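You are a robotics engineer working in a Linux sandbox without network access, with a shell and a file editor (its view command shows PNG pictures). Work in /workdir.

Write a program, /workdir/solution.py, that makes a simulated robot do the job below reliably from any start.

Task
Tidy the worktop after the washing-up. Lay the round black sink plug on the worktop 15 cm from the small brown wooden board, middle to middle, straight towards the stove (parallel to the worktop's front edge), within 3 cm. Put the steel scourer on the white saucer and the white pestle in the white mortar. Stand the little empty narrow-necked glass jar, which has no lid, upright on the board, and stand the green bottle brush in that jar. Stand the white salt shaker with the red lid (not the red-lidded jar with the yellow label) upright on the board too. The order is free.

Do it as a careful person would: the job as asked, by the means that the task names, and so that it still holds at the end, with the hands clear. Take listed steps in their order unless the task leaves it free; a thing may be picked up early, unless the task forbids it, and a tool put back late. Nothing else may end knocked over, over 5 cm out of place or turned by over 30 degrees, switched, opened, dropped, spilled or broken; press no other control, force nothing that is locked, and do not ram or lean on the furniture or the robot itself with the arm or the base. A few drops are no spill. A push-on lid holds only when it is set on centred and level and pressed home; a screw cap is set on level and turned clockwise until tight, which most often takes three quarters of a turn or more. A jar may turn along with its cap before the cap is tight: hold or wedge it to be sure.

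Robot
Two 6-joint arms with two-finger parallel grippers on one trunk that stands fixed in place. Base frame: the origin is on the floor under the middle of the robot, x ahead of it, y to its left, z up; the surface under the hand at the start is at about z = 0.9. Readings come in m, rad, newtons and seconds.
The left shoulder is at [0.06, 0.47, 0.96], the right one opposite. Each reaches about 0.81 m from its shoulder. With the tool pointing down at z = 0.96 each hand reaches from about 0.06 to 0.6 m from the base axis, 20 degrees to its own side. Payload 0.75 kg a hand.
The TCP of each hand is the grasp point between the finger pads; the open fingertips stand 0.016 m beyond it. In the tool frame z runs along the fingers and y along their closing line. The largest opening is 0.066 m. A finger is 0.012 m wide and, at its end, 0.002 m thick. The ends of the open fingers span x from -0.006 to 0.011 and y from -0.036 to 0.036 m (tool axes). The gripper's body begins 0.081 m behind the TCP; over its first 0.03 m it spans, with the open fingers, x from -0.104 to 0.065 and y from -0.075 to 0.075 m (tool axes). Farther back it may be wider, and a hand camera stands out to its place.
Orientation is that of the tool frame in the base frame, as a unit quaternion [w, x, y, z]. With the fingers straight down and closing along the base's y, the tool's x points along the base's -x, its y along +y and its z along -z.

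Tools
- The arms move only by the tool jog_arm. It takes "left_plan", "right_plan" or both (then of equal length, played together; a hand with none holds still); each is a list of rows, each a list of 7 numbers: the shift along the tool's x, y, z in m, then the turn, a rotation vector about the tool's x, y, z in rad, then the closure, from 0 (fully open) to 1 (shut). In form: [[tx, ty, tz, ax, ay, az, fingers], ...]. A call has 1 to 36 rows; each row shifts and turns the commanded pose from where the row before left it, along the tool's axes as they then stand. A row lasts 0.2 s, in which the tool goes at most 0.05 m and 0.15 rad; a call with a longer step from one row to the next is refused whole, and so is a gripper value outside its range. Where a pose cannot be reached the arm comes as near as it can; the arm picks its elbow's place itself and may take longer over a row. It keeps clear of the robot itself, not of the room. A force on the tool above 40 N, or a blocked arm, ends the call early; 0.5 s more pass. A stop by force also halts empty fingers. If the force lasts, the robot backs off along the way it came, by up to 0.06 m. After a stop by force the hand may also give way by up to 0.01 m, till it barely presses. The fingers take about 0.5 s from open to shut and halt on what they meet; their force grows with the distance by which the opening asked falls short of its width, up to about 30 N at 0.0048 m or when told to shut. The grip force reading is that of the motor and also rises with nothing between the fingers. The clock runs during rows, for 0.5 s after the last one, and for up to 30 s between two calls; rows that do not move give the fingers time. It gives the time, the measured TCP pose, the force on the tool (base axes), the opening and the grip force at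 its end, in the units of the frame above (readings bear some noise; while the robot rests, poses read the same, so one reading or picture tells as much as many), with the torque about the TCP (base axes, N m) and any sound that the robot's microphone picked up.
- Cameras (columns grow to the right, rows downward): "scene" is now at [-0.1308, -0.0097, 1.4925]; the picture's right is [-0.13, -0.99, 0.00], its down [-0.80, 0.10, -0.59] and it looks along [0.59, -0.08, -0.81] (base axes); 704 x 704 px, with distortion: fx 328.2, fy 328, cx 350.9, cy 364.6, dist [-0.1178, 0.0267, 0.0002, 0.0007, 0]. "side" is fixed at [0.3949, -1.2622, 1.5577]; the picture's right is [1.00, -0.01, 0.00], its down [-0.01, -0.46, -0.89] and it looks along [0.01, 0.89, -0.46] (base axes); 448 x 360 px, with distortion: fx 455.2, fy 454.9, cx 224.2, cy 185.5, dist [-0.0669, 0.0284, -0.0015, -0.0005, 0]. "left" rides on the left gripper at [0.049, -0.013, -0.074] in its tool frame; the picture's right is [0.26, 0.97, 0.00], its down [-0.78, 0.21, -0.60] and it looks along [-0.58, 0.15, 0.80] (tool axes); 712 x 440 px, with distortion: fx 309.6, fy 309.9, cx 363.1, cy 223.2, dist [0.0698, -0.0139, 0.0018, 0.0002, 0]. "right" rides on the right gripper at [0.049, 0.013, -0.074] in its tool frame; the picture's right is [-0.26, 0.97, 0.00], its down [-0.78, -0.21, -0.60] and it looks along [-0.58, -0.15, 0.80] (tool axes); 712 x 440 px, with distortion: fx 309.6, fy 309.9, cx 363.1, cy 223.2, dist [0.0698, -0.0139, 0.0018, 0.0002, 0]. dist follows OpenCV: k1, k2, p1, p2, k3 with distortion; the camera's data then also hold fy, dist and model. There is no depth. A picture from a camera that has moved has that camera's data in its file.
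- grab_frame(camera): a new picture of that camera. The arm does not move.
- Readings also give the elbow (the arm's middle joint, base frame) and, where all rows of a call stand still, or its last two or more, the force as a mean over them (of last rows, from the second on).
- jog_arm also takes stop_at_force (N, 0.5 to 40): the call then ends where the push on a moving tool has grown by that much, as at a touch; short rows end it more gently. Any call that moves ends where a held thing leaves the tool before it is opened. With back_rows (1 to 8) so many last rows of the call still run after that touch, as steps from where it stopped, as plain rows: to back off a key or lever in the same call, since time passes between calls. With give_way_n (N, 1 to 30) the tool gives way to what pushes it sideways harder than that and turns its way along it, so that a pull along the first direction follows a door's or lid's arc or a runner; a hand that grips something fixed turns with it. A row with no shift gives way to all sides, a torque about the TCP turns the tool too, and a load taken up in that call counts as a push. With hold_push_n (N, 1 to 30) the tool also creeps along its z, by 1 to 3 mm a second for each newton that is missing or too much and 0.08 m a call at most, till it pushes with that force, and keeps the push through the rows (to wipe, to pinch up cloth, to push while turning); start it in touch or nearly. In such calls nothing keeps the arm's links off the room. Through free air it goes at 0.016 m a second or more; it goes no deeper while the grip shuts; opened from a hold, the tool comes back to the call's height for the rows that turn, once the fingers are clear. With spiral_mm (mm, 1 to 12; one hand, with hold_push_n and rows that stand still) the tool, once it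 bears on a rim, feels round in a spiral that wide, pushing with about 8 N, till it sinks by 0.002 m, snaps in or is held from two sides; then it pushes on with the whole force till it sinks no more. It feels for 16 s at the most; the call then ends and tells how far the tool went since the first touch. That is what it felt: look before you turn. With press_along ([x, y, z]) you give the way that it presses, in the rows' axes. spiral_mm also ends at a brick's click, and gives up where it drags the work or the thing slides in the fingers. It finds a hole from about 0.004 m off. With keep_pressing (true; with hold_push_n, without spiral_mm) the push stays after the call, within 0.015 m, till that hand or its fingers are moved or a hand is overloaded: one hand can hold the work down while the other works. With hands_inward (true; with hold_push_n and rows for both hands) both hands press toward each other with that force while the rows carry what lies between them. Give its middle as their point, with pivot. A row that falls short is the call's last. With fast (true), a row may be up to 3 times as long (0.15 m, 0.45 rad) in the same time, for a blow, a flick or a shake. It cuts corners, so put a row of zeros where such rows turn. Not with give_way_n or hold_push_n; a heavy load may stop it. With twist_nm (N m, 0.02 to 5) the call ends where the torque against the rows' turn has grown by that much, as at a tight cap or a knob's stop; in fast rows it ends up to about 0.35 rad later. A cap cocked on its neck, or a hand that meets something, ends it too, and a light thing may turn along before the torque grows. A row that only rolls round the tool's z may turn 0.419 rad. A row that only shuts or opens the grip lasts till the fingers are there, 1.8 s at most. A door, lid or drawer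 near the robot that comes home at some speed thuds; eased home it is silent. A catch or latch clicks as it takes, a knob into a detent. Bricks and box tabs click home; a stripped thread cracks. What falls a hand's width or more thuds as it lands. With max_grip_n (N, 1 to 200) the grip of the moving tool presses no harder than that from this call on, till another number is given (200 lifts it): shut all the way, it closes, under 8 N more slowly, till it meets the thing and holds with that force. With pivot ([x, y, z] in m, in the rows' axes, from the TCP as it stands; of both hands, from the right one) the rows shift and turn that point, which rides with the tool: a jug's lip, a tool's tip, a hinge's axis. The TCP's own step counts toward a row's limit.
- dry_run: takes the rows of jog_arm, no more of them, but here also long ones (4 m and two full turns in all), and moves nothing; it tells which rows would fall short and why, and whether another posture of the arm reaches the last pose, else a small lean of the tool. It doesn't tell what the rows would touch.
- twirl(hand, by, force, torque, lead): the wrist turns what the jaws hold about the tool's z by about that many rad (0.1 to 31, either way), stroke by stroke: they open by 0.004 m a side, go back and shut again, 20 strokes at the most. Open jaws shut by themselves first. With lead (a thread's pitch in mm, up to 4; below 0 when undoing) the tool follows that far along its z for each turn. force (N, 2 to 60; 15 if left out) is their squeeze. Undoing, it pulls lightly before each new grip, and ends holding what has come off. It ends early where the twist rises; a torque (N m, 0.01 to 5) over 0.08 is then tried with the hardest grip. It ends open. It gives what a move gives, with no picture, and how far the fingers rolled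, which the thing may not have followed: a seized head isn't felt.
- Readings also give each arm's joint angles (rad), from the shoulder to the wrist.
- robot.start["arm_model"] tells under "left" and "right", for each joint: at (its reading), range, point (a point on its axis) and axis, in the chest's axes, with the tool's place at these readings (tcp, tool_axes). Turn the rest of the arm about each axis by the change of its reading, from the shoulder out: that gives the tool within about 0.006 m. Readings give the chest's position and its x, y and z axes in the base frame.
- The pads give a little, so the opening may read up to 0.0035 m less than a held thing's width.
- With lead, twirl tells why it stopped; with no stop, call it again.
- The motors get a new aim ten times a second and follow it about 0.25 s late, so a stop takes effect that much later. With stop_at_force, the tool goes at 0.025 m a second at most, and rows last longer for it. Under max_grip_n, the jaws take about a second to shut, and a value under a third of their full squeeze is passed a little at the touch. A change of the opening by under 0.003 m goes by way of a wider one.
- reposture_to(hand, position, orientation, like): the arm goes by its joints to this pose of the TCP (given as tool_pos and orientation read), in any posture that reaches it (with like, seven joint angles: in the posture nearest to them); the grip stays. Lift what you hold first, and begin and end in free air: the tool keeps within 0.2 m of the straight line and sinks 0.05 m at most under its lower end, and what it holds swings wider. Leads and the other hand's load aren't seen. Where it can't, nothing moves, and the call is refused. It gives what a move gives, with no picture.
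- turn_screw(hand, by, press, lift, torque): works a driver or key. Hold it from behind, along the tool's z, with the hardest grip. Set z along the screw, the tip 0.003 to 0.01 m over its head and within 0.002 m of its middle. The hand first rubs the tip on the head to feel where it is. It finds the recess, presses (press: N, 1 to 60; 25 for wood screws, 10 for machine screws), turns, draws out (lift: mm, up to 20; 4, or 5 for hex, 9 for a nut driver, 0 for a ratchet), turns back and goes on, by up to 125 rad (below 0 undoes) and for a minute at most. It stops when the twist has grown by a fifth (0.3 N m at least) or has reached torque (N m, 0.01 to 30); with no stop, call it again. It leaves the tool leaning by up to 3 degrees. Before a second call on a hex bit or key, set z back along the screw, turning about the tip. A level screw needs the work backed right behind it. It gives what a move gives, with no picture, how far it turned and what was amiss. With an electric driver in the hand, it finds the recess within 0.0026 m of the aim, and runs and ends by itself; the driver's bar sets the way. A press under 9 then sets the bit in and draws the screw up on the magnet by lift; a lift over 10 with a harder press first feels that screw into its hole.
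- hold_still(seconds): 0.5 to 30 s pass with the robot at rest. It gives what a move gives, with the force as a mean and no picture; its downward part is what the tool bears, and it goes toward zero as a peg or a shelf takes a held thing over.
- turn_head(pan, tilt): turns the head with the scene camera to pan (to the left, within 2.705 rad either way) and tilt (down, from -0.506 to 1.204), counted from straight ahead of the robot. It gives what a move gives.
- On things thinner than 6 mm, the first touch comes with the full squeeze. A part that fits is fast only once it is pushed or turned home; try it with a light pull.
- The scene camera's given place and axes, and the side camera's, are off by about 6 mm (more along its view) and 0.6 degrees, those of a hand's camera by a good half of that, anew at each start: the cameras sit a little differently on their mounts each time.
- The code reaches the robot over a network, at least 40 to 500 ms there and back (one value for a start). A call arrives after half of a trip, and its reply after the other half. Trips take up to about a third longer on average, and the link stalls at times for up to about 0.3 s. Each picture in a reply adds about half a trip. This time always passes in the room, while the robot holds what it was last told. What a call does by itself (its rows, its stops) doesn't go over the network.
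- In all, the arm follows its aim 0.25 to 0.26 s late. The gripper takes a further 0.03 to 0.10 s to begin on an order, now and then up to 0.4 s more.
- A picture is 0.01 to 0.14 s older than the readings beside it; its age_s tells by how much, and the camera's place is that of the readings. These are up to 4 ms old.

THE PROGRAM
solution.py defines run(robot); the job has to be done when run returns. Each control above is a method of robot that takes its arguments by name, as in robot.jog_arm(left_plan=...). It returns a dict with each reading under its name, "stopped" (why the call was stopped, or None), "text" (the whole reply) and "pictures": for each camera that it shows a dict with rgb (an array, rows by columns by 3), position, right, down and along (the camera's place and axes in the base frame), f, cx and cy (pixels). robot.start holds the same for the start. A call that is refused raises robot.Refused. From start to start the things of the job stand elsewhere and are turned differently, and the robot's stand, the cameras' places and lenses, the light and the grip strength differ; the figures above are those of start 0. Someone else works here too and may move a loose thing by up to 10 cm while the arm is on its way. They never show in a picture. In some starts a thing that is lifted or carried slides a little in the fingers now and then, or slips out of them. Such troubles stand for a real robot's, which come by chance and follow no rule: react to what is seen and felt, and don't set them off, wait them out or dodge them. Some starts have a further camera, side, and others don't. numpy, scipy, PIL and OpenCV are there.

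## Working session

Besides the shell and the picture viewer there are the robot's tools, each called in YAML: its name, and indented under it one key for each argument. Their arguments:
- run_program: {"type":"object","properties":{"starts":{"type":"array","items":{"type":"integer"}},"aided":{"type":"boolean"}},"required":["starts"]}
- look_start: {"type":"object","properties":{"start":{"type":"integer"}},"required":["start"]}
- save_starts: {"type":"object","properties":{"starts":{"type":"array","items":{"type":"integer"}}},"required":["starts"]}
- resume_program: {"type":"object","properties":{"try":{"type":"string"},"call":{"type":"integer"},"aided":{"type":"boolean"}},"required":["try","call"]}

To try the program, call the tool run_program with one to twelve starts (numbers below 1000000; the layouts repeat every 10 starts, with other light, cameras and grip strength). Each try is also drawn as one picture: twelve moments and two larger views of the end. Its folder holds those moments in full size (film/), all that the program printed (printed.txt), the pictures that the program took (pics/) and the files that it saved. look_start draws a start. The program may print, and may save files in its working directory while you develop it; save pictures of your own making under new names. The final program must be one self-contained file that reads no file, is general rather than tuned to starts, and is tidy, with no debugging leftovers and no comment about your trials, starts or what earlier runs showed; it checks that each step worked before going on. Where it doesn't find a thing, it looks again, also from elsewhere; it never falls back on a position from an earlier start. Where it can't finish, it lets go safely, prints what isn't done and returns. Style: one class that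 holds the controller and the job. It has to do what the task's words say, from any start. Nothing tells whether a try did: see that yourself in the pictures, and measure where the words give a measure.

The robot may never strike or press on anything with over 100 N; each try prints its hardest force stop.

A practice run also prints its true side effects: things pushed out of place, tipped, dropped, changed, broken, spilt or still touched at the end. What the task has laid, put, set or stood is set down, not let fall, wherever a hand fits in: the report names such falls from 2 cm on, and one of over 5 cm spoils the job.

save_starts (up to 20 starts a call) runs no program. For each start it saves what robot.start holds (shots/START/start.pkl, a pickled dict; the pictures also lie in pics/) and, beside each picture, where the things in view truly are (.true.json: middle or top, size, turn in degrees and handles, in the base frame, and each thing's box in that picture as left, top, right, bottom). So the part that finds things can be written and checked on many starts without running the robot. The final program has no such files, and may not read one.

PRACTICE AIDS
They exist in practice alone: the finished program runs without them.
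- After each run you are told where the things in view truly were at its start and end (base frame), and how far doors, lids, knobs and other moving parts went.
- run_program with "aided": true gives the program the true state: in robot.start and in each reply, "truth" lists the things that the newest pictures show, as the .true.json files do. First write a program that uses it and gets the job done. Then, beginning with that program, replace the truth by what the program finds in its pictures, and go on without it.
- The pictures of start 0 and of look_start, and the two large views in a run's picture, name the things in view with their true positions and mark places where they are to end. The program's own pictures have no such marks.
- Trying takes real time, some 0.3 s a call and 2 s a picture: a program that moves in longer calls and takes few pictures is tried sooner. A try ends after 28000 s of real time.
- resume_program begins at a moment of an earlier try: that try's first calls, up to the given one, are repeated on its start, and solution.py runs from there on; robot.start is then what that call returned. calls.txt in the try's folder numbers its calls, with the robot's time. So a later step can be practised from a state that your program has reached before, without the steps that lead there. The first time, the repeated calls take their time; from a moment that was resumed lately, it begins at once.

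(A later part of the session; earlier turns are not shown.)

```bash
cd /workdir; cat src/c_wfind.py src/d_plan.py
```

```text
    # ------------------------------------------------------------------ finding things

    def height_of(self, name):
        return 0.0 if name == "board" else self.PROFILES[name][-1][1]

    def as_row(self, name, thing):
        """A thing as six numbers: its middle and its axis (the board's long side)."""
        axis = thing.long_side if name == "board" else thing.axis
        return np.r_[thing.foot + axis * self.height_of(name) / 2, axis]

    def as_thing(self, name, row):
        axis = self.unit(row[3:])
        if name == "board":
            return Record(foot=row[:3], axis=self.UP, long_side=axis * (1 if axis[0] > 0 else -1))
        return Record(foot=row[:3] - axis * self.height_of(name) / 2, axis=axis)

    def visible(self, view, name, rows):
        """The share of the thing that the view would show, for each row."""
        radius = 0.05 if name == "board" else 0.7 * np.max(self.PROFILES[name], axis=0)[0]
        along = np.linspace(-0.45, 0.45, 6)[:, None] * self.height_of(name) * self.unit(rows[:, None, 3:])
        around = self.turn(self.UP, 2.1 * np.arange(6) + np.arange(6) // 3)[..., 0] * radius
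        return self.sample(view.free, *self.project(view, rows[:, None, :3] + along + around)).mean(1)

    def pool(self, views, name, rows, scores):
        """The mean of scores over the views that show the rows; what few views show counts less."""
        if len(views) == 1:
            return scores[0]
        shares = np.clip([2 * self.visible(view, name, rows) for view in views], 0.05, 1)
        return (0.08 + (shares * scores).sum(0)) / (0.4 + shares.sum(0))

    def rate(self, views, name, rows, blur):
        """Scores for rows, where the edges may be off by about blur m."""
        if len(rows) > 4000:
            parts = np.array_split(rows, len(rows) // 3000 + 1)
            return np.concatenate([self.rate(views, name, part, blur) for part in parts])
        axis = self.unit(rows[:, 3:])
        foot = rows[:, :3] - axis * self.height_of(name) / 2
        scores = []
        for view in views:
            level = np.digitize(blur * view.fx / np.linalg.norm(foot.mean(0) - view.position), (0.9, 2.8))
            scores.append(self.match(view, name, foot, axis, level))
            if view.background:
                scores[-1] -= self.match(view.background, name, foot, axis, level).clip(0)
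        return self.pool(views, name, rows, scores)

    def without(self, view, names, margin=0.002):
        """A copy of the view in which the parts that these things take up are left out of all matches."""
        view = Record(**{**vars(view), "free": view.free.copy()})
        for name in names:
            for foot, axis, radius, height in self.cylinders(name, self.things[name]):
                ring = self.turn(axis, np.arange(16) * np.pi / 8) @ self.unit(np.cross(axis, (0.3, 1, 0.1)))
                points = foot + (radius + margin) * ring + np.linspace(0, height, 6)[:, None, None] * axis
                self.cover(view, points.reshape(-1, 3))
        return view

    def polish(self, views, name, rows, spread, count):
        """Improves the most promising rows; gives them as things with their scores, the best first."""
        level = rows[:, 2].mean()

        def rating(trials, blur):
            off_level = ((trials[:, 2] - level) / spread[2]) ** 2 if spread[2] else 0.0
            return self.rate(views, name, trials, blur) * (1 - 0.02 * off_level)

        things = []
        for i in self.peaks(rating(rows, 0.004), rows * (1, 1, 1, 0.03, 0.03, 0.03), 0.012, count):
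            row, score = self.climb(rating, rows[i], spread, (0.004, 0.002, 0.002, 0.001, 0.001, 0.0007, 0.0007), 90)
            things.append(self.as_thing(name, row))
            things[-1].score = score
        return sorted(things, key=lambda thing: -thing.score)

    def refit(self, views, name, thing, reach, depth=0.0, turning=0.0):
        """The best match of a thing within reach of its place; its height and axis may be in doubt, too."""
        spread = np.array([reach, reach, depth, turning, turning, 0])
        draws = self.random.uniform(-1, 1, (int(100 + 6e5 * reach ** 2 + 3000 * turning), 6))
        rows = self.as_row(name, thing) + np.vstack([0 * draws[:1], draws, -draws]) * spread
        spread = np.minimum(spread, (0.003, 0.003, 1, 0.04, 0.04, 0))
        return self.polish(views, name, rows, spread, 1 + 2 * (reach > 0.012))[0]

    def trust(self, name, thing):
        """A factor that lowers the score of a match at places where a close look did not bear it out."""
        return 0.8 ** sum(which == name and np.linalg.norm(place - thing.foot) < 0.025 for which, place in self.doubts)

    def support(self, views, name, thing):
        """How well the views bear a match out, when each may be off by a little."""
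        fits = [self.refit([view], name, thing, 0.008) for view in views]
        scores = [[fit.score * max(1 - (np.linalg.norm(fit.foot - thing.foot) / 0.05) ** 2, 0)] for fit in fits]
        return self.pool(views, name, self.as_row(name, thing)[None], scores)[0] * self.trust(name, thing)

    def ground(self, spots):
        """The spots put down on the worktop, or on the board where it lies."""
        board, spots = self.things.get("board"), spots * (1, 1, 0) + self.WORKTOP * self.UP
        if board:
            local = (spots - board.foot) @ np.array([board.long_side, np.cross(self.UP, board.long_side)]).T
            spots[..., 2] += self.BOARD[2] * (np.abs(local) < self.BOARD[:2] / 2).all(-1)
        return spots

    def search(self, views, name, lying=False):
        """The best match of a thing anywhere on the worktop but behind the kettle."""
        step = 0.012 if lying else self.SOUGHT[name][1]
        x, y = np.meshgrid(np.arange(0.015, 0.49, step) + self.front, np.arange(-0.62, 0.55, step))
        spots = np.c_[x.ravel(), y.ravel(), np.full(x.size, self.WORKTOP)]
        if "kettle" in self.things and name != "kettle":
            beside = spots - self.things["kettle"].foot
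            spots = spots[(beside[:, 0] < -0.06) | (beside[:, 1] > 0.13)]
        angles = np.arange(0, np.pi * (1 + lying), 0.13)
        axes = np.c_[np.cos(angles), np.sin(angles), 0 * angles] if lying or name == "board" else self.UP[None]
        if name != "board":
            spots = self.ground(spots) + (self.GRIPS[name].width if lying else self.height_of(name)) / 2 * self.UP
        rows = np.c_[np.repeat(spots, len(axes), axis=0), np.tile(axes, (len(spots), 1))]
        turning = 0.04 * (len(axes) > 1)
        things = self.polish(views, name, rows, np.array([0.5 * step, 0.5 * step, 0, turning, turning, 0]), 6)
        for thing in things:
            thing.score = self.support(views, name, thing)
        return max(things, key=lambda thing: thing.score)

    def find_front_edge(self, view):
        """Measures where the white worktop meets its wooden front."""
        x, y = np.meshgrid(np.arange(0.14, 0.42, 0.001), np.arange(-0.6, 0.31, 0.015))
        pixels = self.project(view, np.stack([x, y, 0 * x + self.WORKTOP], -1))
        white = self.sample(view.maps["white"] - view.maps["brown"], *pixels)
        rise = cv2.filter2D(white, -1, np.repeat([[-0.125, 0.125]], 8, axis=1))
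        edge, y = x[0, rise.argmax(1)][rise.max(1) > 0.8], y[rise.max(1) > 0.8, 0]
        if len(y) < 15:
            raise self.Setback("the worktop's front edge is not in view")
        pairs = self.random.integers(len(y), size=(200, 2))
        slopes = np.diff(edge[pairs])[:, 0] / (np.diff(y[pairs])[:, 0] + 1e-9)
        misses = np.abs(edge - edge[pairs[:, :1]] - slopes[:, None] * (y - y[pairs[:, :1]]))
        close = misses[np.minimum(misses, 0.004).sum(1).argmin()] < 0.004
        slope, self.front = np.polyfit(y[close], edge[close], 1)
        self.along_edge = -self.unit(np.array([slope, 1.0, 0.0]))

    def recheck(self, view, name):
        """The match of a thing near its known place, or None if it is hidden. In a vessel it may lean any way."""
        thing = self.things[name]
        in_front = [other for other in self.things if other not in (name, "board", "saucer", "mortar")
                    and (name in ("board", "saucer", "mortar") or self.things[other].foot[0] < thing.foot[0])]
        in_vessel = name in ("pestle", "brush") and self.is_home(name)
        if name == "brush" and in_vessel:
            in_front = ["jar"]
        view = self.without(view, in_front)
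        if self.visible(view, name, self.as_row(name, thing)[None])[0] < 0.3:
            return None
        if in_vessel:
            view.background = self.background
            standing = Record(foot=thing.foot, axis=self.UP)
            found = self.refit([view], name, standing, 0.03, 0.004, 0.45)
            found.foot, found.axis = thing.foot, self.UP
            if name == "pestle":
                standing.foot = thing.foot - 0.018 * self.UP
                leaning = self.refit([view], name, standing, 0.025, 0.004, 1.7)
                if leaning.score > found.score:
                    found.axis, found.score = leaning.axis, leaning.score
        else:
            found = self.refit([view], name, thing, 0.02, turning=0.03 * (name == "board" or thing.axis[2] < 0.7))
        found.score *= self.trust(name, found)
        return found

    def find_anew(self, views, name, unsure=()):
        """The best match of a thing among the other known things; the first view is the scene camera's.

        What matches just as well in the first picture of the bare worktop does not count.
        """
        others = [other for other in self.things if other not in (name, "board", *unsure)
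                  and (other != "saucer" or name != "scourer")]
        views = [self.without(view, others, 0.002 if view is views[0] else 0.006) for view in views]
        views[0].background = self.background
        found = self.search(views, name, lying=name == "brush")
        if name in self.disturbed and name in self.TALL and name != "brush":
            lying = self.search(views, name, lying=True)
            found = lying if 0.85 * lying.score > found.score else found
        return found

    def take_stock(self, views):
        """Confirms each thing that no hand holds at its known place, or else finds it anew or forgets it."""
        held = [hand.load.name for hand in self.hands.values() if hand.load]
        unsure = {}
        for name in (name for name in self.SOUGHT if name not in held):
            known = self.things.get(name)
            there = self.recheck(views[0], name) if known else Record(score=0.0)
            if known and there and there.score > max(self.SOUGHT[name][0], 0.75 * known.score):
                self.things[name] = there
            elif there:
                unsure[name] = there.score
        for name in list(unsure):
            least, score = self.SOUGHT[name][0], unsure.pop(name)
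            found = self.find_anew(views, name, unsure)
            if found.score > max(least, 1.3 * score):
                self.things[name] = found
            elif score > 0.5 * least:
                self.things[name].score = score
            else:
                self.things.pop(name, None)

    # ------------------------------------------------------------------ planning

    def targets(self, name):
        """The places where the foot of a thing may go, and the height to bring it in at."""
        if name in ("scourer", "pestle", "brush"):
            host = self.things[self.HOSTS[name]]
            floor, rim = self.FLOORS[self.HOSTS[name]], self.PROFILES[self.HOSTS[name]][-1][1]
            return [host.foot + floor * self.UP], rim - floor + 0.03
        board = self.things["board"]
        if name == "plug":
            return [board.foot + self.PLUG_DISTANCE * self.along_edge], 0.03
        lengthwise = 0.043 * board.long_side * (1 if name == "shaker" else -1)
        sideways = np.cross(self.UP, board.long_side)
        return [board.foot + self.BOARD[2] * self.UP + lengthwise + offset * sideways
                for offset in (0, -0.016, 0.016)], 0.03

    def strain(self, angles, gap):
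        """The cost of a series of poses: little room, a stretched arm, a wrist near its dead point."""
        least = gap.min(-1)
        cost = ((np.maximum(0.03 - least, 0) / 0.015) ** 2 + 2 * np.maximum(0.85 - angles[..., 2].min(-1), 0)
                + 5 * np.maximum(0.22 - np.abs(angles[..., 4]).min(-1), 0))
        return np.where((least < -0.002) | (np.ptp(angles[..., 3], axis=-1) > 0.9), np.inf, cost)

    def grasps(self, hand, name):
        """The ways in which this hand can take the thing, the best first."""
        thing, grip = self.things[name], self.GRIPS[name]
        least, best, most = grip.tilts
        tilts = np.arange(least, most + 0.01, 0.1)
        point, depth = thing.foot + grip.height * thing.axis, grip.depth
        if thing.axis[2] > 0.7:
            tilt, swing = map(np.ravel, np.meshgrid(tilts, np.arange(-0.8, 0.81, 0.2)))
            axes = self.axes(self.bearing(hand, point) + swing, tilt)
        else:
            tilt, swing = map(np.ravel, np.meshgrid(tilts[tilts > 0.95], (-0.2, -0.1, 0, 0.1, 0.2)))
            axes = self.turn(thing.axis, swing) @ self.axes(np.arctan2(*thing.axis[1::-1]), tilt - np.pi / 2)
            depth, swing = max(0.0175 - (point[2] - self.WORKTOP), 0), 4 * swing
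        position = point - depth * axes[..., 2]
        way = position[:, None] - np.linspace(0, self.STANDOFF, 5)[:, None] * axes[:, None, :, 2]
        way = np.concatenate([way, position[:, None] + self.LIFT * self.UP], 1)
        way_axes = np.broadcast_to(axes[:, None], way.shape + (3,))
        cost = self.strain(*self.assess(hand, way, way_axes, grip.opening, skip=[name]))
        cost += np.abs(tilt - best) + np.abs(swing) + self.whim(len(cost), self.failures[name])
        return [Record(cost=cost[i], tilt=tilt[i], position=position[i], axes=axes[i],
                       load=Record(name=name, foot=axes[i].T @ (thing.foot - position[i]), axis=axes[i].T @ thing.axis))
                for i in np.argsort(cost) if np.isfinite(cost[i])]

    def upright_axes(self, load, heading):
        """The tool axes that hold the load upright."""
        axes = self.axes(heading, np.arctan2(-load.axis[0], -load.axis[2]))
        return axes @ self.turn((0, 0, 1), np.arcsin(load.axis[1]) * (load.axis[0] < -0.5))

    def placing(self, hand, load, feet, height):
        """The best way for this hand to set its load down at one of the places, or None."""
        name = load.name
        if not len(feet):
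            return None
        which, swing = map(np.ravel, np.meshgrid(range(len(feet)), np.arange(-0.8, 0.81, 0.2)))
        foot = np.array(feet)[which]
        axes = self.upright_axes(load, self.bearing(hand, foot) + swing)
        position = foot - axes @ load.foot
        down = position[:, None] + np.linspace(0, height, 4)[:, None] * self.UP
        away = position[:, None] - np.linspace(0, self.RETREAT, 4)[:, None] * axes[:, None, :, 2]
        way_axes = np.broadcast_to(axes[:, None], down.shape + (3,))
        grip = self.GRIPS[name]
        host = [self.HOSTS[name]] if name == "scourer" else []
        first = self.assess(hand, down, way_axes, grip.width, skip=[name, *host])
        second = self.assess(hand, away, way_axes, self.release_opening(name), skip=[name, *host])
        cost = self.strain(*(np.concatenate(pair, 1) for pair in zip(first, second)))
        cost += np.abs(swing) + 0.1 * (which > 0)
        balls = self.load_balls(load)
        room = self.gap_to_things(position[:, None] + balls[:, :3] @ np.swapaxes(axes, 1, 2), balls[:, 3],
                                  [name, "board", self.HOSTS.get(name)])
        cost[room < 0.006] = np.inf
        i = cost.argmin()
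        if np.isfinite(cost[i]):
            return Record(cost=cost[i], foot=foot[i], position=position[i], axes=axes[i], height=height)
        return None

    def release_opening(self, name):
        return min(self.GRIPS[name].width + 0.04, self.FULL_OPENING)

    def carry_plan(self, name, feet, height):
        """The best way for one hand to take the thing to one of the places, or None."""
        best = None
        for hand in self.hands.values():
            tried = set()
            for grasp in self.grasps(hand, name):
                if grasp.tilt in tried or (best and grasp.cost > best.cost):
                    continue
                tried.add(grasp.tilt)
                place = self.placing(hand, grasp.load, feet, height)
                if place and (best is None or grasp.cost + place.cost < best.cost):
                    best = Record(cost=grasp.cost + place.cost, name=name, hand=hand, grasp=grasp, place=place,
                                  final=True)
        return best

    def cost_after(self, plan, name):
        """What it would cost to bring a thing home once the plan has been carried out."""
        was = self.things[plan.name]
        self.things[plan.name] = Record(foot=plan.place.foot, axis=self.UP)
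        onward = self.carry_plan(name, *self.targets(name))
        self.things[plan.name] = was
        return onward.cost if onward else np.inf

    def free_spots(self, name):
        """Free places on the worktop between the two arms, the roomiest first."""
        spots = np.array([(self.front + x, y, self.WORKTOP) for x in np.arange(0.08, 0.29, 0.04)
                          for y in np.arange(-0.16, 0.161, 0.04)])
        room = self.gap_to_things(spots[:, None] + 0.005 * self.UP, self.GRIPS[name].width / 2, [name])
        spots, room = spots[room > 0.025], room[room > 0.025]
        return spots[np.argsort(np.abs(spots[:, 1]) - 3 * np.minimum(room, 0.07))[:10]]

    def plan_for(self, name):
        """How to bring a thing home, or else to where the other hand can take it over."""
        feet, height = self.targets(name)
        plans = [plan for plan in (self.carry_plan(name, [foot], height) for foot in feet) if plan]
        for plan in plans:
            plan.rank = plan.cost + 0.1 * (plan is not plans[0])
            partner = {"jar": "shaker", "shaker": "jar"}.get(name)
            if partner in self.things and not self.is_home(partner):
                plan.rank += min(self.cost_after(plan, partner), 20)
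        if name != "brush" and min((plan.cost for plan in plans), default=np.inf) > 5:
            for spot in self.free_spots(name):
                plan = self.carry_plan(name, [spot], 0.03)
                if plan and np.linalg.norm(spot - self.things[name].foot) > 0.04:
                    plan.final = False
                    plan.rank = plan.cost + self.cost_after(plan, name) + 3
                    plans.append(plan)
        return min((plan for plan in plans if np.isfinite(plan.rank)), key=lambda plan: plan.rank, default=None)

    def next_plan(self, names):
        """The first of the things that can be moved with room to spare, or else the easiest."""
        plans = []
        for name in names:
            plan = self.plan_for(name)
            if plan and plan.cost < 2.5:
                return plan
            plans += [plan] if plan else []
        return min(plans, key=lambda plan: plan.cost, default=None)

    def is_home(self, name):
        thing = self.things.get(name)
        host = self.things.get(self.HOSTS.get(name, "board"))
        if thing is None or host is None:
            return False
        offset = thing.foot - host.foot
        if name == "plug":
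            return np.linalg.norm((offset - self.PLUG_DISTANCE * self.along_edge)[:2]) < 0.02
        if name == "brush":
            return np.linalg.norm(offset[:2]) < 0.03 and thing.axis[2] > 0.7
        if name in self.HOSTS:
            return np.linalg.norm(offset[:2]) < {"scourer": 0.035, "pestle": 0.05}[name]
        reach = np.abs([offset @ host.long_side, offset @ np.cross(self.UP, host.long_side)])
        return thing.axis[2] > 0.95 and (reach < self.BOARD[:2] / 2 - 0.016).all()
```

```bash
cd /workdir; cat src/e_job.py; cat dev/aided.py
```

```text
    # ------------------------------------------------------------------ looking round

    def watch(self, hand, point, distance, best=0.5, skip=()):
        """Brings the hand's camera to where it sees the point beyond the fingertips."""
        tilt, swing = map(np.ravel, np.meshgrid(np.arange(0.2, 1.1, 0.1), np.arange(-0.6, 0.61, 0.2)))
        axes = self.axes(self.bearing(hand, point) + swing, tilt)
        sight = axes @ (distance * np.array([-0.33, 0, 0.944]))
        position = point - sight - axes @ (0.049, 0, -0.074)
        cost = self.strain(*self.assess(hand, position[:, None], axes[:, None], self.FULL_OPENING))
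        in_the_way = self.gap_to_things(point - np.linspace(0.2, 1, 9)[:, None] * sight[:, None], 0.035, skip)
        cost += np.abs(tilt - best) + np.abs(swing) + 30 * np.maximum(-in_the_way, 0)
        cost += self.whim(len(cost), self.failures["view"])
        if not np.isfinite(cost.min()):
            raise self.Setback(f"the {hand.side} hand has no view of the place")
        if hand.closure:
            self.set_fingers(hand, self.FULL_OPENING)
        self.travel(hand, position[cost.argmin()], axes[cost.argmin()])

    @contextmanager
    def keeping_high(self):
        """Makes the hands stay above things that may not have been found so far."""
        self.headroom = 0.13
        try:
            yield
        finally:
            self.headroom = 0.0

    def scene_view(self):
        for hand in self.hands.values():
            if not hand.load:
                self.park(hand)
        return self.look("scene")

    def calibrate(self, hand):
        """Measures the hand's camera and wrist; gives how far from its known place the hand sees the board."""
        ratings = [self.fingertip_rating(hand, self.look(hand.side))]
        self.watch(hand, self.things["board"].foot + self.BOARD[2] * self.UP, 0.36)
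        picture = self.grab(hand.side)
        self.measure_mount(hand, ratings + [self.fingertip_rating(hand, self.make_view(picture, hand))])
        offset = self.measure_wrist(hand, self.make_view(picture, hand))
        self.park(hand)
        return offset

    def prepare(self):
        """Makes the three cameras agree on the board."""
        self.call("turn_head", pan=0.05 + 0.15 * (0, 1, -1)[self.failures["view"] % 3], tilt=0.8)
        view = self.scene_view()
        self.find_front_edge(view)
        self.things.clear()
        self.take_stock([view])
        if "board" not in self.things:
            raise self.Setback("the board is not to be seen")
        board = self.things["board"]
        with self.keeping_high():
            offsets = [self.calibrate(hand) for hand in self.hands.values()]
        if np.linalg.norm(self.refit([self.look("scene")], "board", board, 0.02).foot - board.foot) > 0.006:
            raise self.Setback("the board has been moved")
        offset = np.mean(offsets, axis=0) * (1, 1, 0)
        self.scene_offset += offset
        self.front += offset[0]
        for thing in self.things.values():
            thing.foot = thing.foot + offset
        self.prepared = True

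    def look_out(self, hand, point):
        """A list with the hand's view of the place from above, if it can get one."""
        views = []
        with self.keeping_high():
            try:
                self.watch(hand, point, 0.38)
                views.append(self.look(hand.side))
            except self.Setback as setback:
                print(f"Setback: {setback}.")
        self.park(hand)
        return views

    def survey(self):
        """Finds the things with the scene camera; the hands' cameras help at first and when any is missing."""
        views = [self.scene_view()]
        self.take_stock(views)
        if any(hand.load for hand in self.hands.values()):
            return
        if self.missing():
            self.background = None
        middle = self.things["board"].foot[1] + 0.1 if "board" in self.things else 0.0
        for spots in ((("left", 0.34, middle), ("right", 0.27, middle)),
                      (("left", 0.2, middle + 0.22), ("right", 0.15, middle - 0.3)),
                      (("left", 0.4, middle + 0.15), ("right", 0.38, middle - 0.12))):
            if self.background:
                break
            for side, depth, y in spots:
                views += self.look_out(self.hands[side], np.array([self.front + depth, y, self.WORKTOP + 0.05]))
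            for name in self.FAINT:
                if not self.is_home(name):
                    self.things.pop(name, None)
            self.take_stock(views)
            if not self.missing():
                self.background = self.without(views[0], self.ORDER)

    def missing(self):
        return [name for name in (*self.ORDER, "board", "saucer", "mortar") if name not in self.things]

    # ------------------------------------------------------------------ taking and setting down

    def holds(self, hand):
        return self.width(hand) > 0.45 * self.GRIPS[hand.load.name].width

    def held(self, hand):
        position, axes = self.pose(hand)
        return Record(foot=position + axes @ hand.load.foot, axis=axes @ hand.load.axis)

    def take_as_load(self, hand, name, thing):
        position, axes = self.pose(hand)
        hand.load = Record(name=name, foot=axes.T @ (thing.foot - position), axis=axes.T @ thing.axis)

    def is_felt_for(self, name):
        """Whether the fingertips feel for the worktop beside the thing, as its height is hard to see."""
        return name in ("scourer", "brush")

    def examine(self, hand, name, reach):
        """Measures the place of a thing with the hand's camera. The first look also sets the hand right."""
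        view, known, first = self.look(hand.side), self.things[name], reach > 0.02
        doubt = dict(depth=0.0 if self.is_felt_for(name) else 0.007, turning=0.05 * (known.axis[2] < 0.7))
        least = 0.75 * self.SOUGHT[name][0]
        found = self.refit([view], name, known, reach, **doubt)
        if first or found.score < least:
            others = [other for other in self.things if other in self.ORDER and other != name]
            rival = self.refit([self.without(view, others)], name, known, 0.12, **doubt)
            if 0.7 * rival.score > max(found.score, least) and np.linalg.norm(rival.foot - known.foot) > reach:
                self.things[name] = Record(foot=rival.foot - (rival.foot - known.foot) * self.UP, axis=rival.axis, score=0.0)
                raise self.Setback(f"the {name} has been moved")
        if found.score < least:
            self.doubts.append((name, known.foot))
            known.score = np.inf
            raise self.Setback(f"the {name} is not where it was")
        if first and not self.is_felt_for(name):
            offset = np.clip(hand.offset + 0.8 * (found.foot - known.foot), -0.016, 0.016)
            found.foot = found.foot - (offset - hand.offset)
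            hand.offset = offset
        self.things[name] = found

    def pick(self, hand, name, grasp):
        grip, axes = self.GRIPS[name], grasp.axes
        self.set_fingers(hand, grip.opening)
        self.travel(hand, grasp.position - self.STANDOFF * axes[:, 2], axes)
        hand.way_out = Record(position=self.pose(hand)[0], opening=grip.opening)
        stages = {"plug": (0.05, 0.008, 0.0), "scourer": (0.05, 0.012, 0.012), "brush": (0.05, 0.012, 0.012)}
        for reach, distance in zip((0.03, 0.012, 0.008), stages.get(name, (0.05, 0.0, 0.0))):
            self.examine(hand, name, reach)
            position = self.things[name].foot - axes @ grasp.load.foot - distance * axes[:, 2]
            if np.linalg.norm(self.pose(hand)[0] - position) > 0.0025:
                self.go(hand, position, axes, tolerance=0.0015 + 0.03 * distance)
        if self.is_felt_for(name):
            self.touch_down(hand, axes[:, 2], 0.03)
        self.disturbed.add(name)
        self.set_fingers(hand, grip.width + 0.004, rows=3)
        self.set_fingers(hand, 0)
        if not 0.45 * grip.width < self.width(hand) < grip.width + 0.011:
            raise self.Setback(f"the fingers missed the {name}")
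        self.take_as_load(hand, name, self.things.pop(name))
        if self.is_felt_for(name):
            hand.load.foot = grasp.load.foot
        self.go(hand, self.pose(hand)[0] + (self.LIFT + 0.005) * self.UP, axes, speed=0.008, tolerance=0.006, tries=2)
        hand.way_out = None

    def check_place(self, hand):
        """Makes sure that the thing which the load goes on, in or beside has not been moved."""
        name = self.HOSTS.get(hand.load.name, "board")
        view, known = self.look("scene"), self.things[name]
        there = self.recheck(view, name)
        if there and there.score > 0.75 * known.score:
            found = there
        else:
            found = self.find_anew([view], name)
            if found.score < max(self.SOUGHT[name][0], 1.3 * there.score if there else 0.0):
                return
        if 0.012 < np.linalg.norm(found.foot - known.foot) < 0.15:
            self.things[name] = found
            raise self.Setback(f"the {name} has been moved")

    def sight_brush(self, hand, helper, reach):
        """Measures where the held brush is beside the jar's mouth, with two cameras."""
        jar, height = self.things["jar"], self.height_of("jar")
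        views = [self.look("scene"), self.look(helper.side)]
        for view in views:
            seen = self.refit([view], "jar", jar, 0.022, turning=0.04)
            if seen.score < 0.7 * self.SOUGHT["jar"][0]:
                raise self.Setback("the jar is not where it was")
            view.position += jar.foot - seen.foot + height * (jar.axis - seen.axis)
        brush = self.refit(views, "brush", self.held(hand), reach, 0.4 * reach, 0.12)
        if brush.score < 0.7 * self.SOUGHT["brush"][0]:
            raise self.Setback("the brush is not to be seen over the jar")
        self.take_as_load(hand, "brush", brush)

    def thread_brush(self, hand):
        """Leads the brush's handle through the jar's neck while the other hand watches."""
        helper = next(other for other in self.hands.values() if other is not hand)
        mouth = self.things["jar"].foot + self.height_of("jar") * self.UP
        self.watch(helper, mouth, 0.22, best=0.8, skip=["jar"])
        reach = 0.04
        for height in (0.022, 0.008):
            for attempt in range(7):
                self.sight_brush(hand, helper, reach)
                reach = 0.015
                brush, axes = self.held(hand), self.pose(hand)[1]
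                miss = mouth + height * self.UP - brush.foot
                if np.linalg.norm(miss[:2]) < 0.0025 and abs(miss[2]) < 0.006 and brush.axis[2] > 0.997:
                    break
                if attempt == 6:
                    raise self.Setback("the brush does not come to rest over the jar")
                if brush.axis[2] <= 0.997:
                    axes = self.turn(np.cross(brush.axis, self.UP), 1.0) @ axes
                self.go(hand, mouth + height * self.UP - axes @ hand.load.foot, axes, speed=0.006)
        axes = self.pose(hand)[1]
        for depth in (0.012, 0.035, 0.06):
            self.go(hand, mouth - depth * (axes @ hand.load.axis) - axes @ hand.load.foot, axes, speed=0.005,
                    tolerance=0.003, tries=2)

    def put(self, hand, place):
        name = hand.load.name
        position = place.foot - place.axes @ hand.load.foot
        self.travel(hand, position + place.height * self.UP, place.axes)
        self.go(hand, position + place.height * self.UP, place.axes, tolerance=0.003, tries=2)
        if not self.holds(hand):
            raise self.Setback(f"the {name} has slipped out of the fingers")
        if place.final:
            self.check_place(hand)
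        hand.way_out = Record(position=self.pose(hand)[0], opening=self.release_opening(name))
        if name == "brush" and place.final:
            self.thread_brush(hand)
        else:
            self.go(hand, position + 0.018 * self.UP, place.axes, speed=0.008, tries=1)
        self.touch_down(hand, -self.UP, 0.05)
        self.things[name] = Record(foot=place.foot, axis=self.UP, score=0.0)
        self.let_go(hand)

    def let_go(self, hand):
        """Opens the fingers slowly and draws them back."""
        name, hand.load = hand.load.name, None
        self.set_fingers(hand, self.GRIPS[name].width + 0.003, rows=3)
        self.set_fingers(hand, self.release_opening(name), rows=3)
        hand.way_out = None
        self.shift(hand, -self.RETREAT * self.pose(hand)[1][:, 2])

    # ------------------------------------------------------------------ the job

    def advance(self):
        """Moves one thing on; gives False when there is nothing more that can be done."""
        for hand in self.hands.values():
            if hand.load:
                self.busy_with = hand.load.name
                self.put(hand, self.place_for_load(hand))
                return True
        names = [name for name in self.ORDER if self.failures[name] < self.MOST_FAILURES and not self.is_home(name)
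                 and name in self.things and self.HOSTS.get(name, "board") in self.things]
        plan = self.next_plan([name for name in names if name != "brush"])
        if plan is None and "brush" in names and self.is_home("jar"):
            plan = self.plan_for("brush")
        if plan is None:
            self.failures.update(names * 2)
            self.background = None
            return bool(names)
        self.busy_with, plan.place.final = plan.name, plan.final
        self.pick(plan.hand, plan.name, plan.grasp)
        self.put(plan.hand, plan.place)
        return True

    def place_for_load(self, hand):
        """Where a held thing goes: home if that can be done, or else on a free spot."""
        name, place = hand.load.name, None
        if self.HOSTS.get(name, "board") in self.things and self.failures[name] < self.MOST_FAILURES:
            place = self.placing(hand, hand.load, *self.targets(name))
        if place:
            place.final = True
            return place
        place = self.placing(hand, hand.load, self.free_spots(name), 0.03)
        if place is None:
            raise self.Setback(f"there is no place for the {name}")
        place.final = False
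        return place

    def recover(self):
        """Takes the hands out of close quarters after a setback."""
        for hand in self.hands.values():
            if hand.load and not self.holds(hand):
                hand.load = None
            way_out, hand.way_out = hand.way_out, None
            if way_out:
                if not hand.load:
                    self.set_fingers(hand, way_out.opening, rows=3)
                self.go(hand, way_out.position, self.pose(hand)[1], tries=1)

    def leave(self):
        """Sets down whatever is still held, right where it is if need be, and takes the hands clear."""
        for hand in self.hands.values():
            if hand.load:
                self.failures[hand.load.name] = self.MOST_FAILURES
                with suppress(self.Setback):
                    self.put(hand, self.place_for_load(hand))
            if hand.load:
                with suppress(self.Setback):
                    self.touch_down(hand, -self.UP, 0.3)
                with suppress(self.Setback):
                    self.let_go(hand)
            with suppress(self.Setback):
                self.park(hand)

    def work(self):
        """Looks round and moves one thing at a time until all is tidy or nothing helps."""
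        for _ in range(self.MOST_ROUNDS):
            try:
                self.busy_with = "view"
                if not self.prepared:
                    self.prepare()
                self.survey()
                if not self.advance():
                    break
            except self.Setback as setback:
                print(f"Setback: {setback}.")
                self.failures[self.busy_with] += 1
                with suppress(self.Setback):
                    self.recover()
        self.leave()
        undone = [name for name in self.ORDER if not self.is_home(name)]
        print("Not done: " + ", ".join(undone) + "." if undone else "The worktop is tidy.")


def run(robot):
    Tidier(robot).work()
import sys,pickle,time,traceback,copy,os; sys.path.insert(0,'/workdir/dev')
from geo import *; from truth import *; import build
B=build.load()
mm=lambda v:np.round(np.asarray(v)*1000,1).tolist()
class A(B.Tidier):
    """logs only"""
    def __init__(s,robot):
        s.log=[]; s.T={}; s.f=open('dev.txt','w'); s.tag='start'; s.n=0; s.note(robot.start); super().__init__(robot)
        s.log.append(('start',{k:v for k,v in robot.start.items() if k!='pictures'},None,dict(s.T),None))
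    def say(s,*a): print('%d t=%.0f'%(s.n,s.reading['t']),*a,file=s.f,flush=True)
    def note(s,r):
        for t in r.get('truth') or []: s.T[t['name']]=t
    def call(s,c,**k):
        r=super().call(c,**k); s.n+=1; s.note(r)
        if r.get('stopped'): s.say('STOP',c,r['stopped'])
        snd=[l for l in r['text'].split('\n') if 'sound' in l.lower() or 'thud' in l.lower()]
        if snd: s.say('SOUND',snd)
        return r
    def state(s): return copy.deepcopy({k:v for k,v in vars(s).items() if k in('things','front','along_edge','scene_offset','hands','doubts','disturbed','failures','background_','prepared')})
    def grab(s,cam):
        c=super().grab(cam); d={k:v for k,v in c.items() if k!='rgb'}; d['png']=cv2.imencode('.png',c['rgb'])[1]; d['camera']=cam; d['call']=s.n
        tag=[f.name for f in traceback.extract_stack() if f.name in('prepare','calibrate','survey','examine','check_place','sight_brush','verify','inspect_load','extra')][-1]
        s.log.append((tag+' '+s.tag,d,{k:v for k,v in s.reading.items() if k not in('text','pictures','truth')},dict(s.T),s.state())); return c
    def err(s,n,thing):
        t=s.T.get(NAMES.get(n))
        if not t: return ''
        return np.round((thing.foot+thing.axis*t['size'][2]/2-t['centre'])*1000).astype(int).tolist()
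    def stock(s): return ' '.join('%s%s:%.2f%s'%(n[:3],'*'*bool(n in s.ORDER and s.is_home(n)),getattr(t,'score',0),str(s.err(n,t)[:2]).replace(' ','')) for n,t in s.things.items())+' MISSING %s'%[n for n in s.SOUGHT if n not in s.things]
    def take_stock(s,v):
        super().take_stock(v); s.say('#%d stock'%(len(s.log)-1),len(v),s.stock())
    def prepare(s):
        super().prepare(); s.say('offset',mm(s.scene_offset),[(mm(h.mount),np.degrees(h.wrist_errors).round(1).tolist()) for h in s.hands.values()])
    def examine(s,hand,name,reach):
        try: super().examine(hand,name,reach)
        finally:
            th=s.things[name]; p,R=s.pose(hand); g=th.foot+s.GRIPS[name].height*th.axis
            s.say('#%d  examine'%(len(s.log)-1),name,'%.2f'%getattr(th,'score',0),'err',s.err(name,th),'in tool',mm(R.T@(g-p)))
    def pick(s,hand,name,grasp):
        s.tag=name; s.say('PICK',name,hand.side,'tilt %.2f cost %.1f'%(grasp.tilt,grasp.cost),mm(s.things[name].foot)); super().pick(hand,name,grasp); s.extra(hand,'picked')
    def extra(s,hand,w):
        s.grab(hand.side); t=s.T.get(NAMES[s.tag],{}); s.say('#%d  '%(len(s.log)-1),w,'width',s.width(hand),'truth',t.get('centre'),t.get('tilt'),'err',s.err(s.tag,s.held(hand)) if hand.load else '')
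    def put(s,hand,place):
        s.say('PUT',hand.load.name,place.final,'cost %.1f'%place.cost,mm(place.foot)); super().put(hand,place); s.extra(hand,'placed')
    def let_go(s,hand):
        s.extra(hand,'touch'); super().let_go(hand)
    def touch_down(s,hand,d,most):
        P=[s.pose(hand)[0]@d]; F=[s.reading[hand.side+'_force']@d]; old=s.shift
        def sh(*a,**k): old(*a,**k); P.append(s.pose(hand)[0]@d); F.append(s.reading[hand.side+'_force']@d)
        s.shift=sh
        try: return super().touch_down(hand,d,most)
        finally: del s.shift; s.say('   steps',mm(np.diff(P)),'F',np.round(F).astype(int).tolist())
    def sight_brush(s,hand,helper,r):
        super().sight_brush(hand,helper,r); b=s.held(hand); j=s.things['jar']; t=s.T['bottle brush']
        s.say('#%d  sight'%(len(s.log)-1),'tip-mouth',mm(b.foot-j.foot-[0,0,.092]),'axis',b.axis.round(3),'mid-jar',mm(b.foot+.095*b.axis-j.foot),'true',mm(np.array(t['centre'])-s.T['bottle brush jar']['centre']+[0,0,.046]),t['tilt'])
    def recover(s):
        s.say('RECOVER'); super().recover()
def run(robot):
    a=A(robot); init=a.Setback.__init__
    def loud(e,m): a.say('SETBACK',m); init(e,m)
    a.Setback.__init__=loud
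    try: a.work()
    except Exception: a.say(traceback.format_exc()); print('CRASH')
    finally: a.say('END cpu %.0f'%time.process_time()); pickle.dump(a.log,open('log.pkl','wb'))
```

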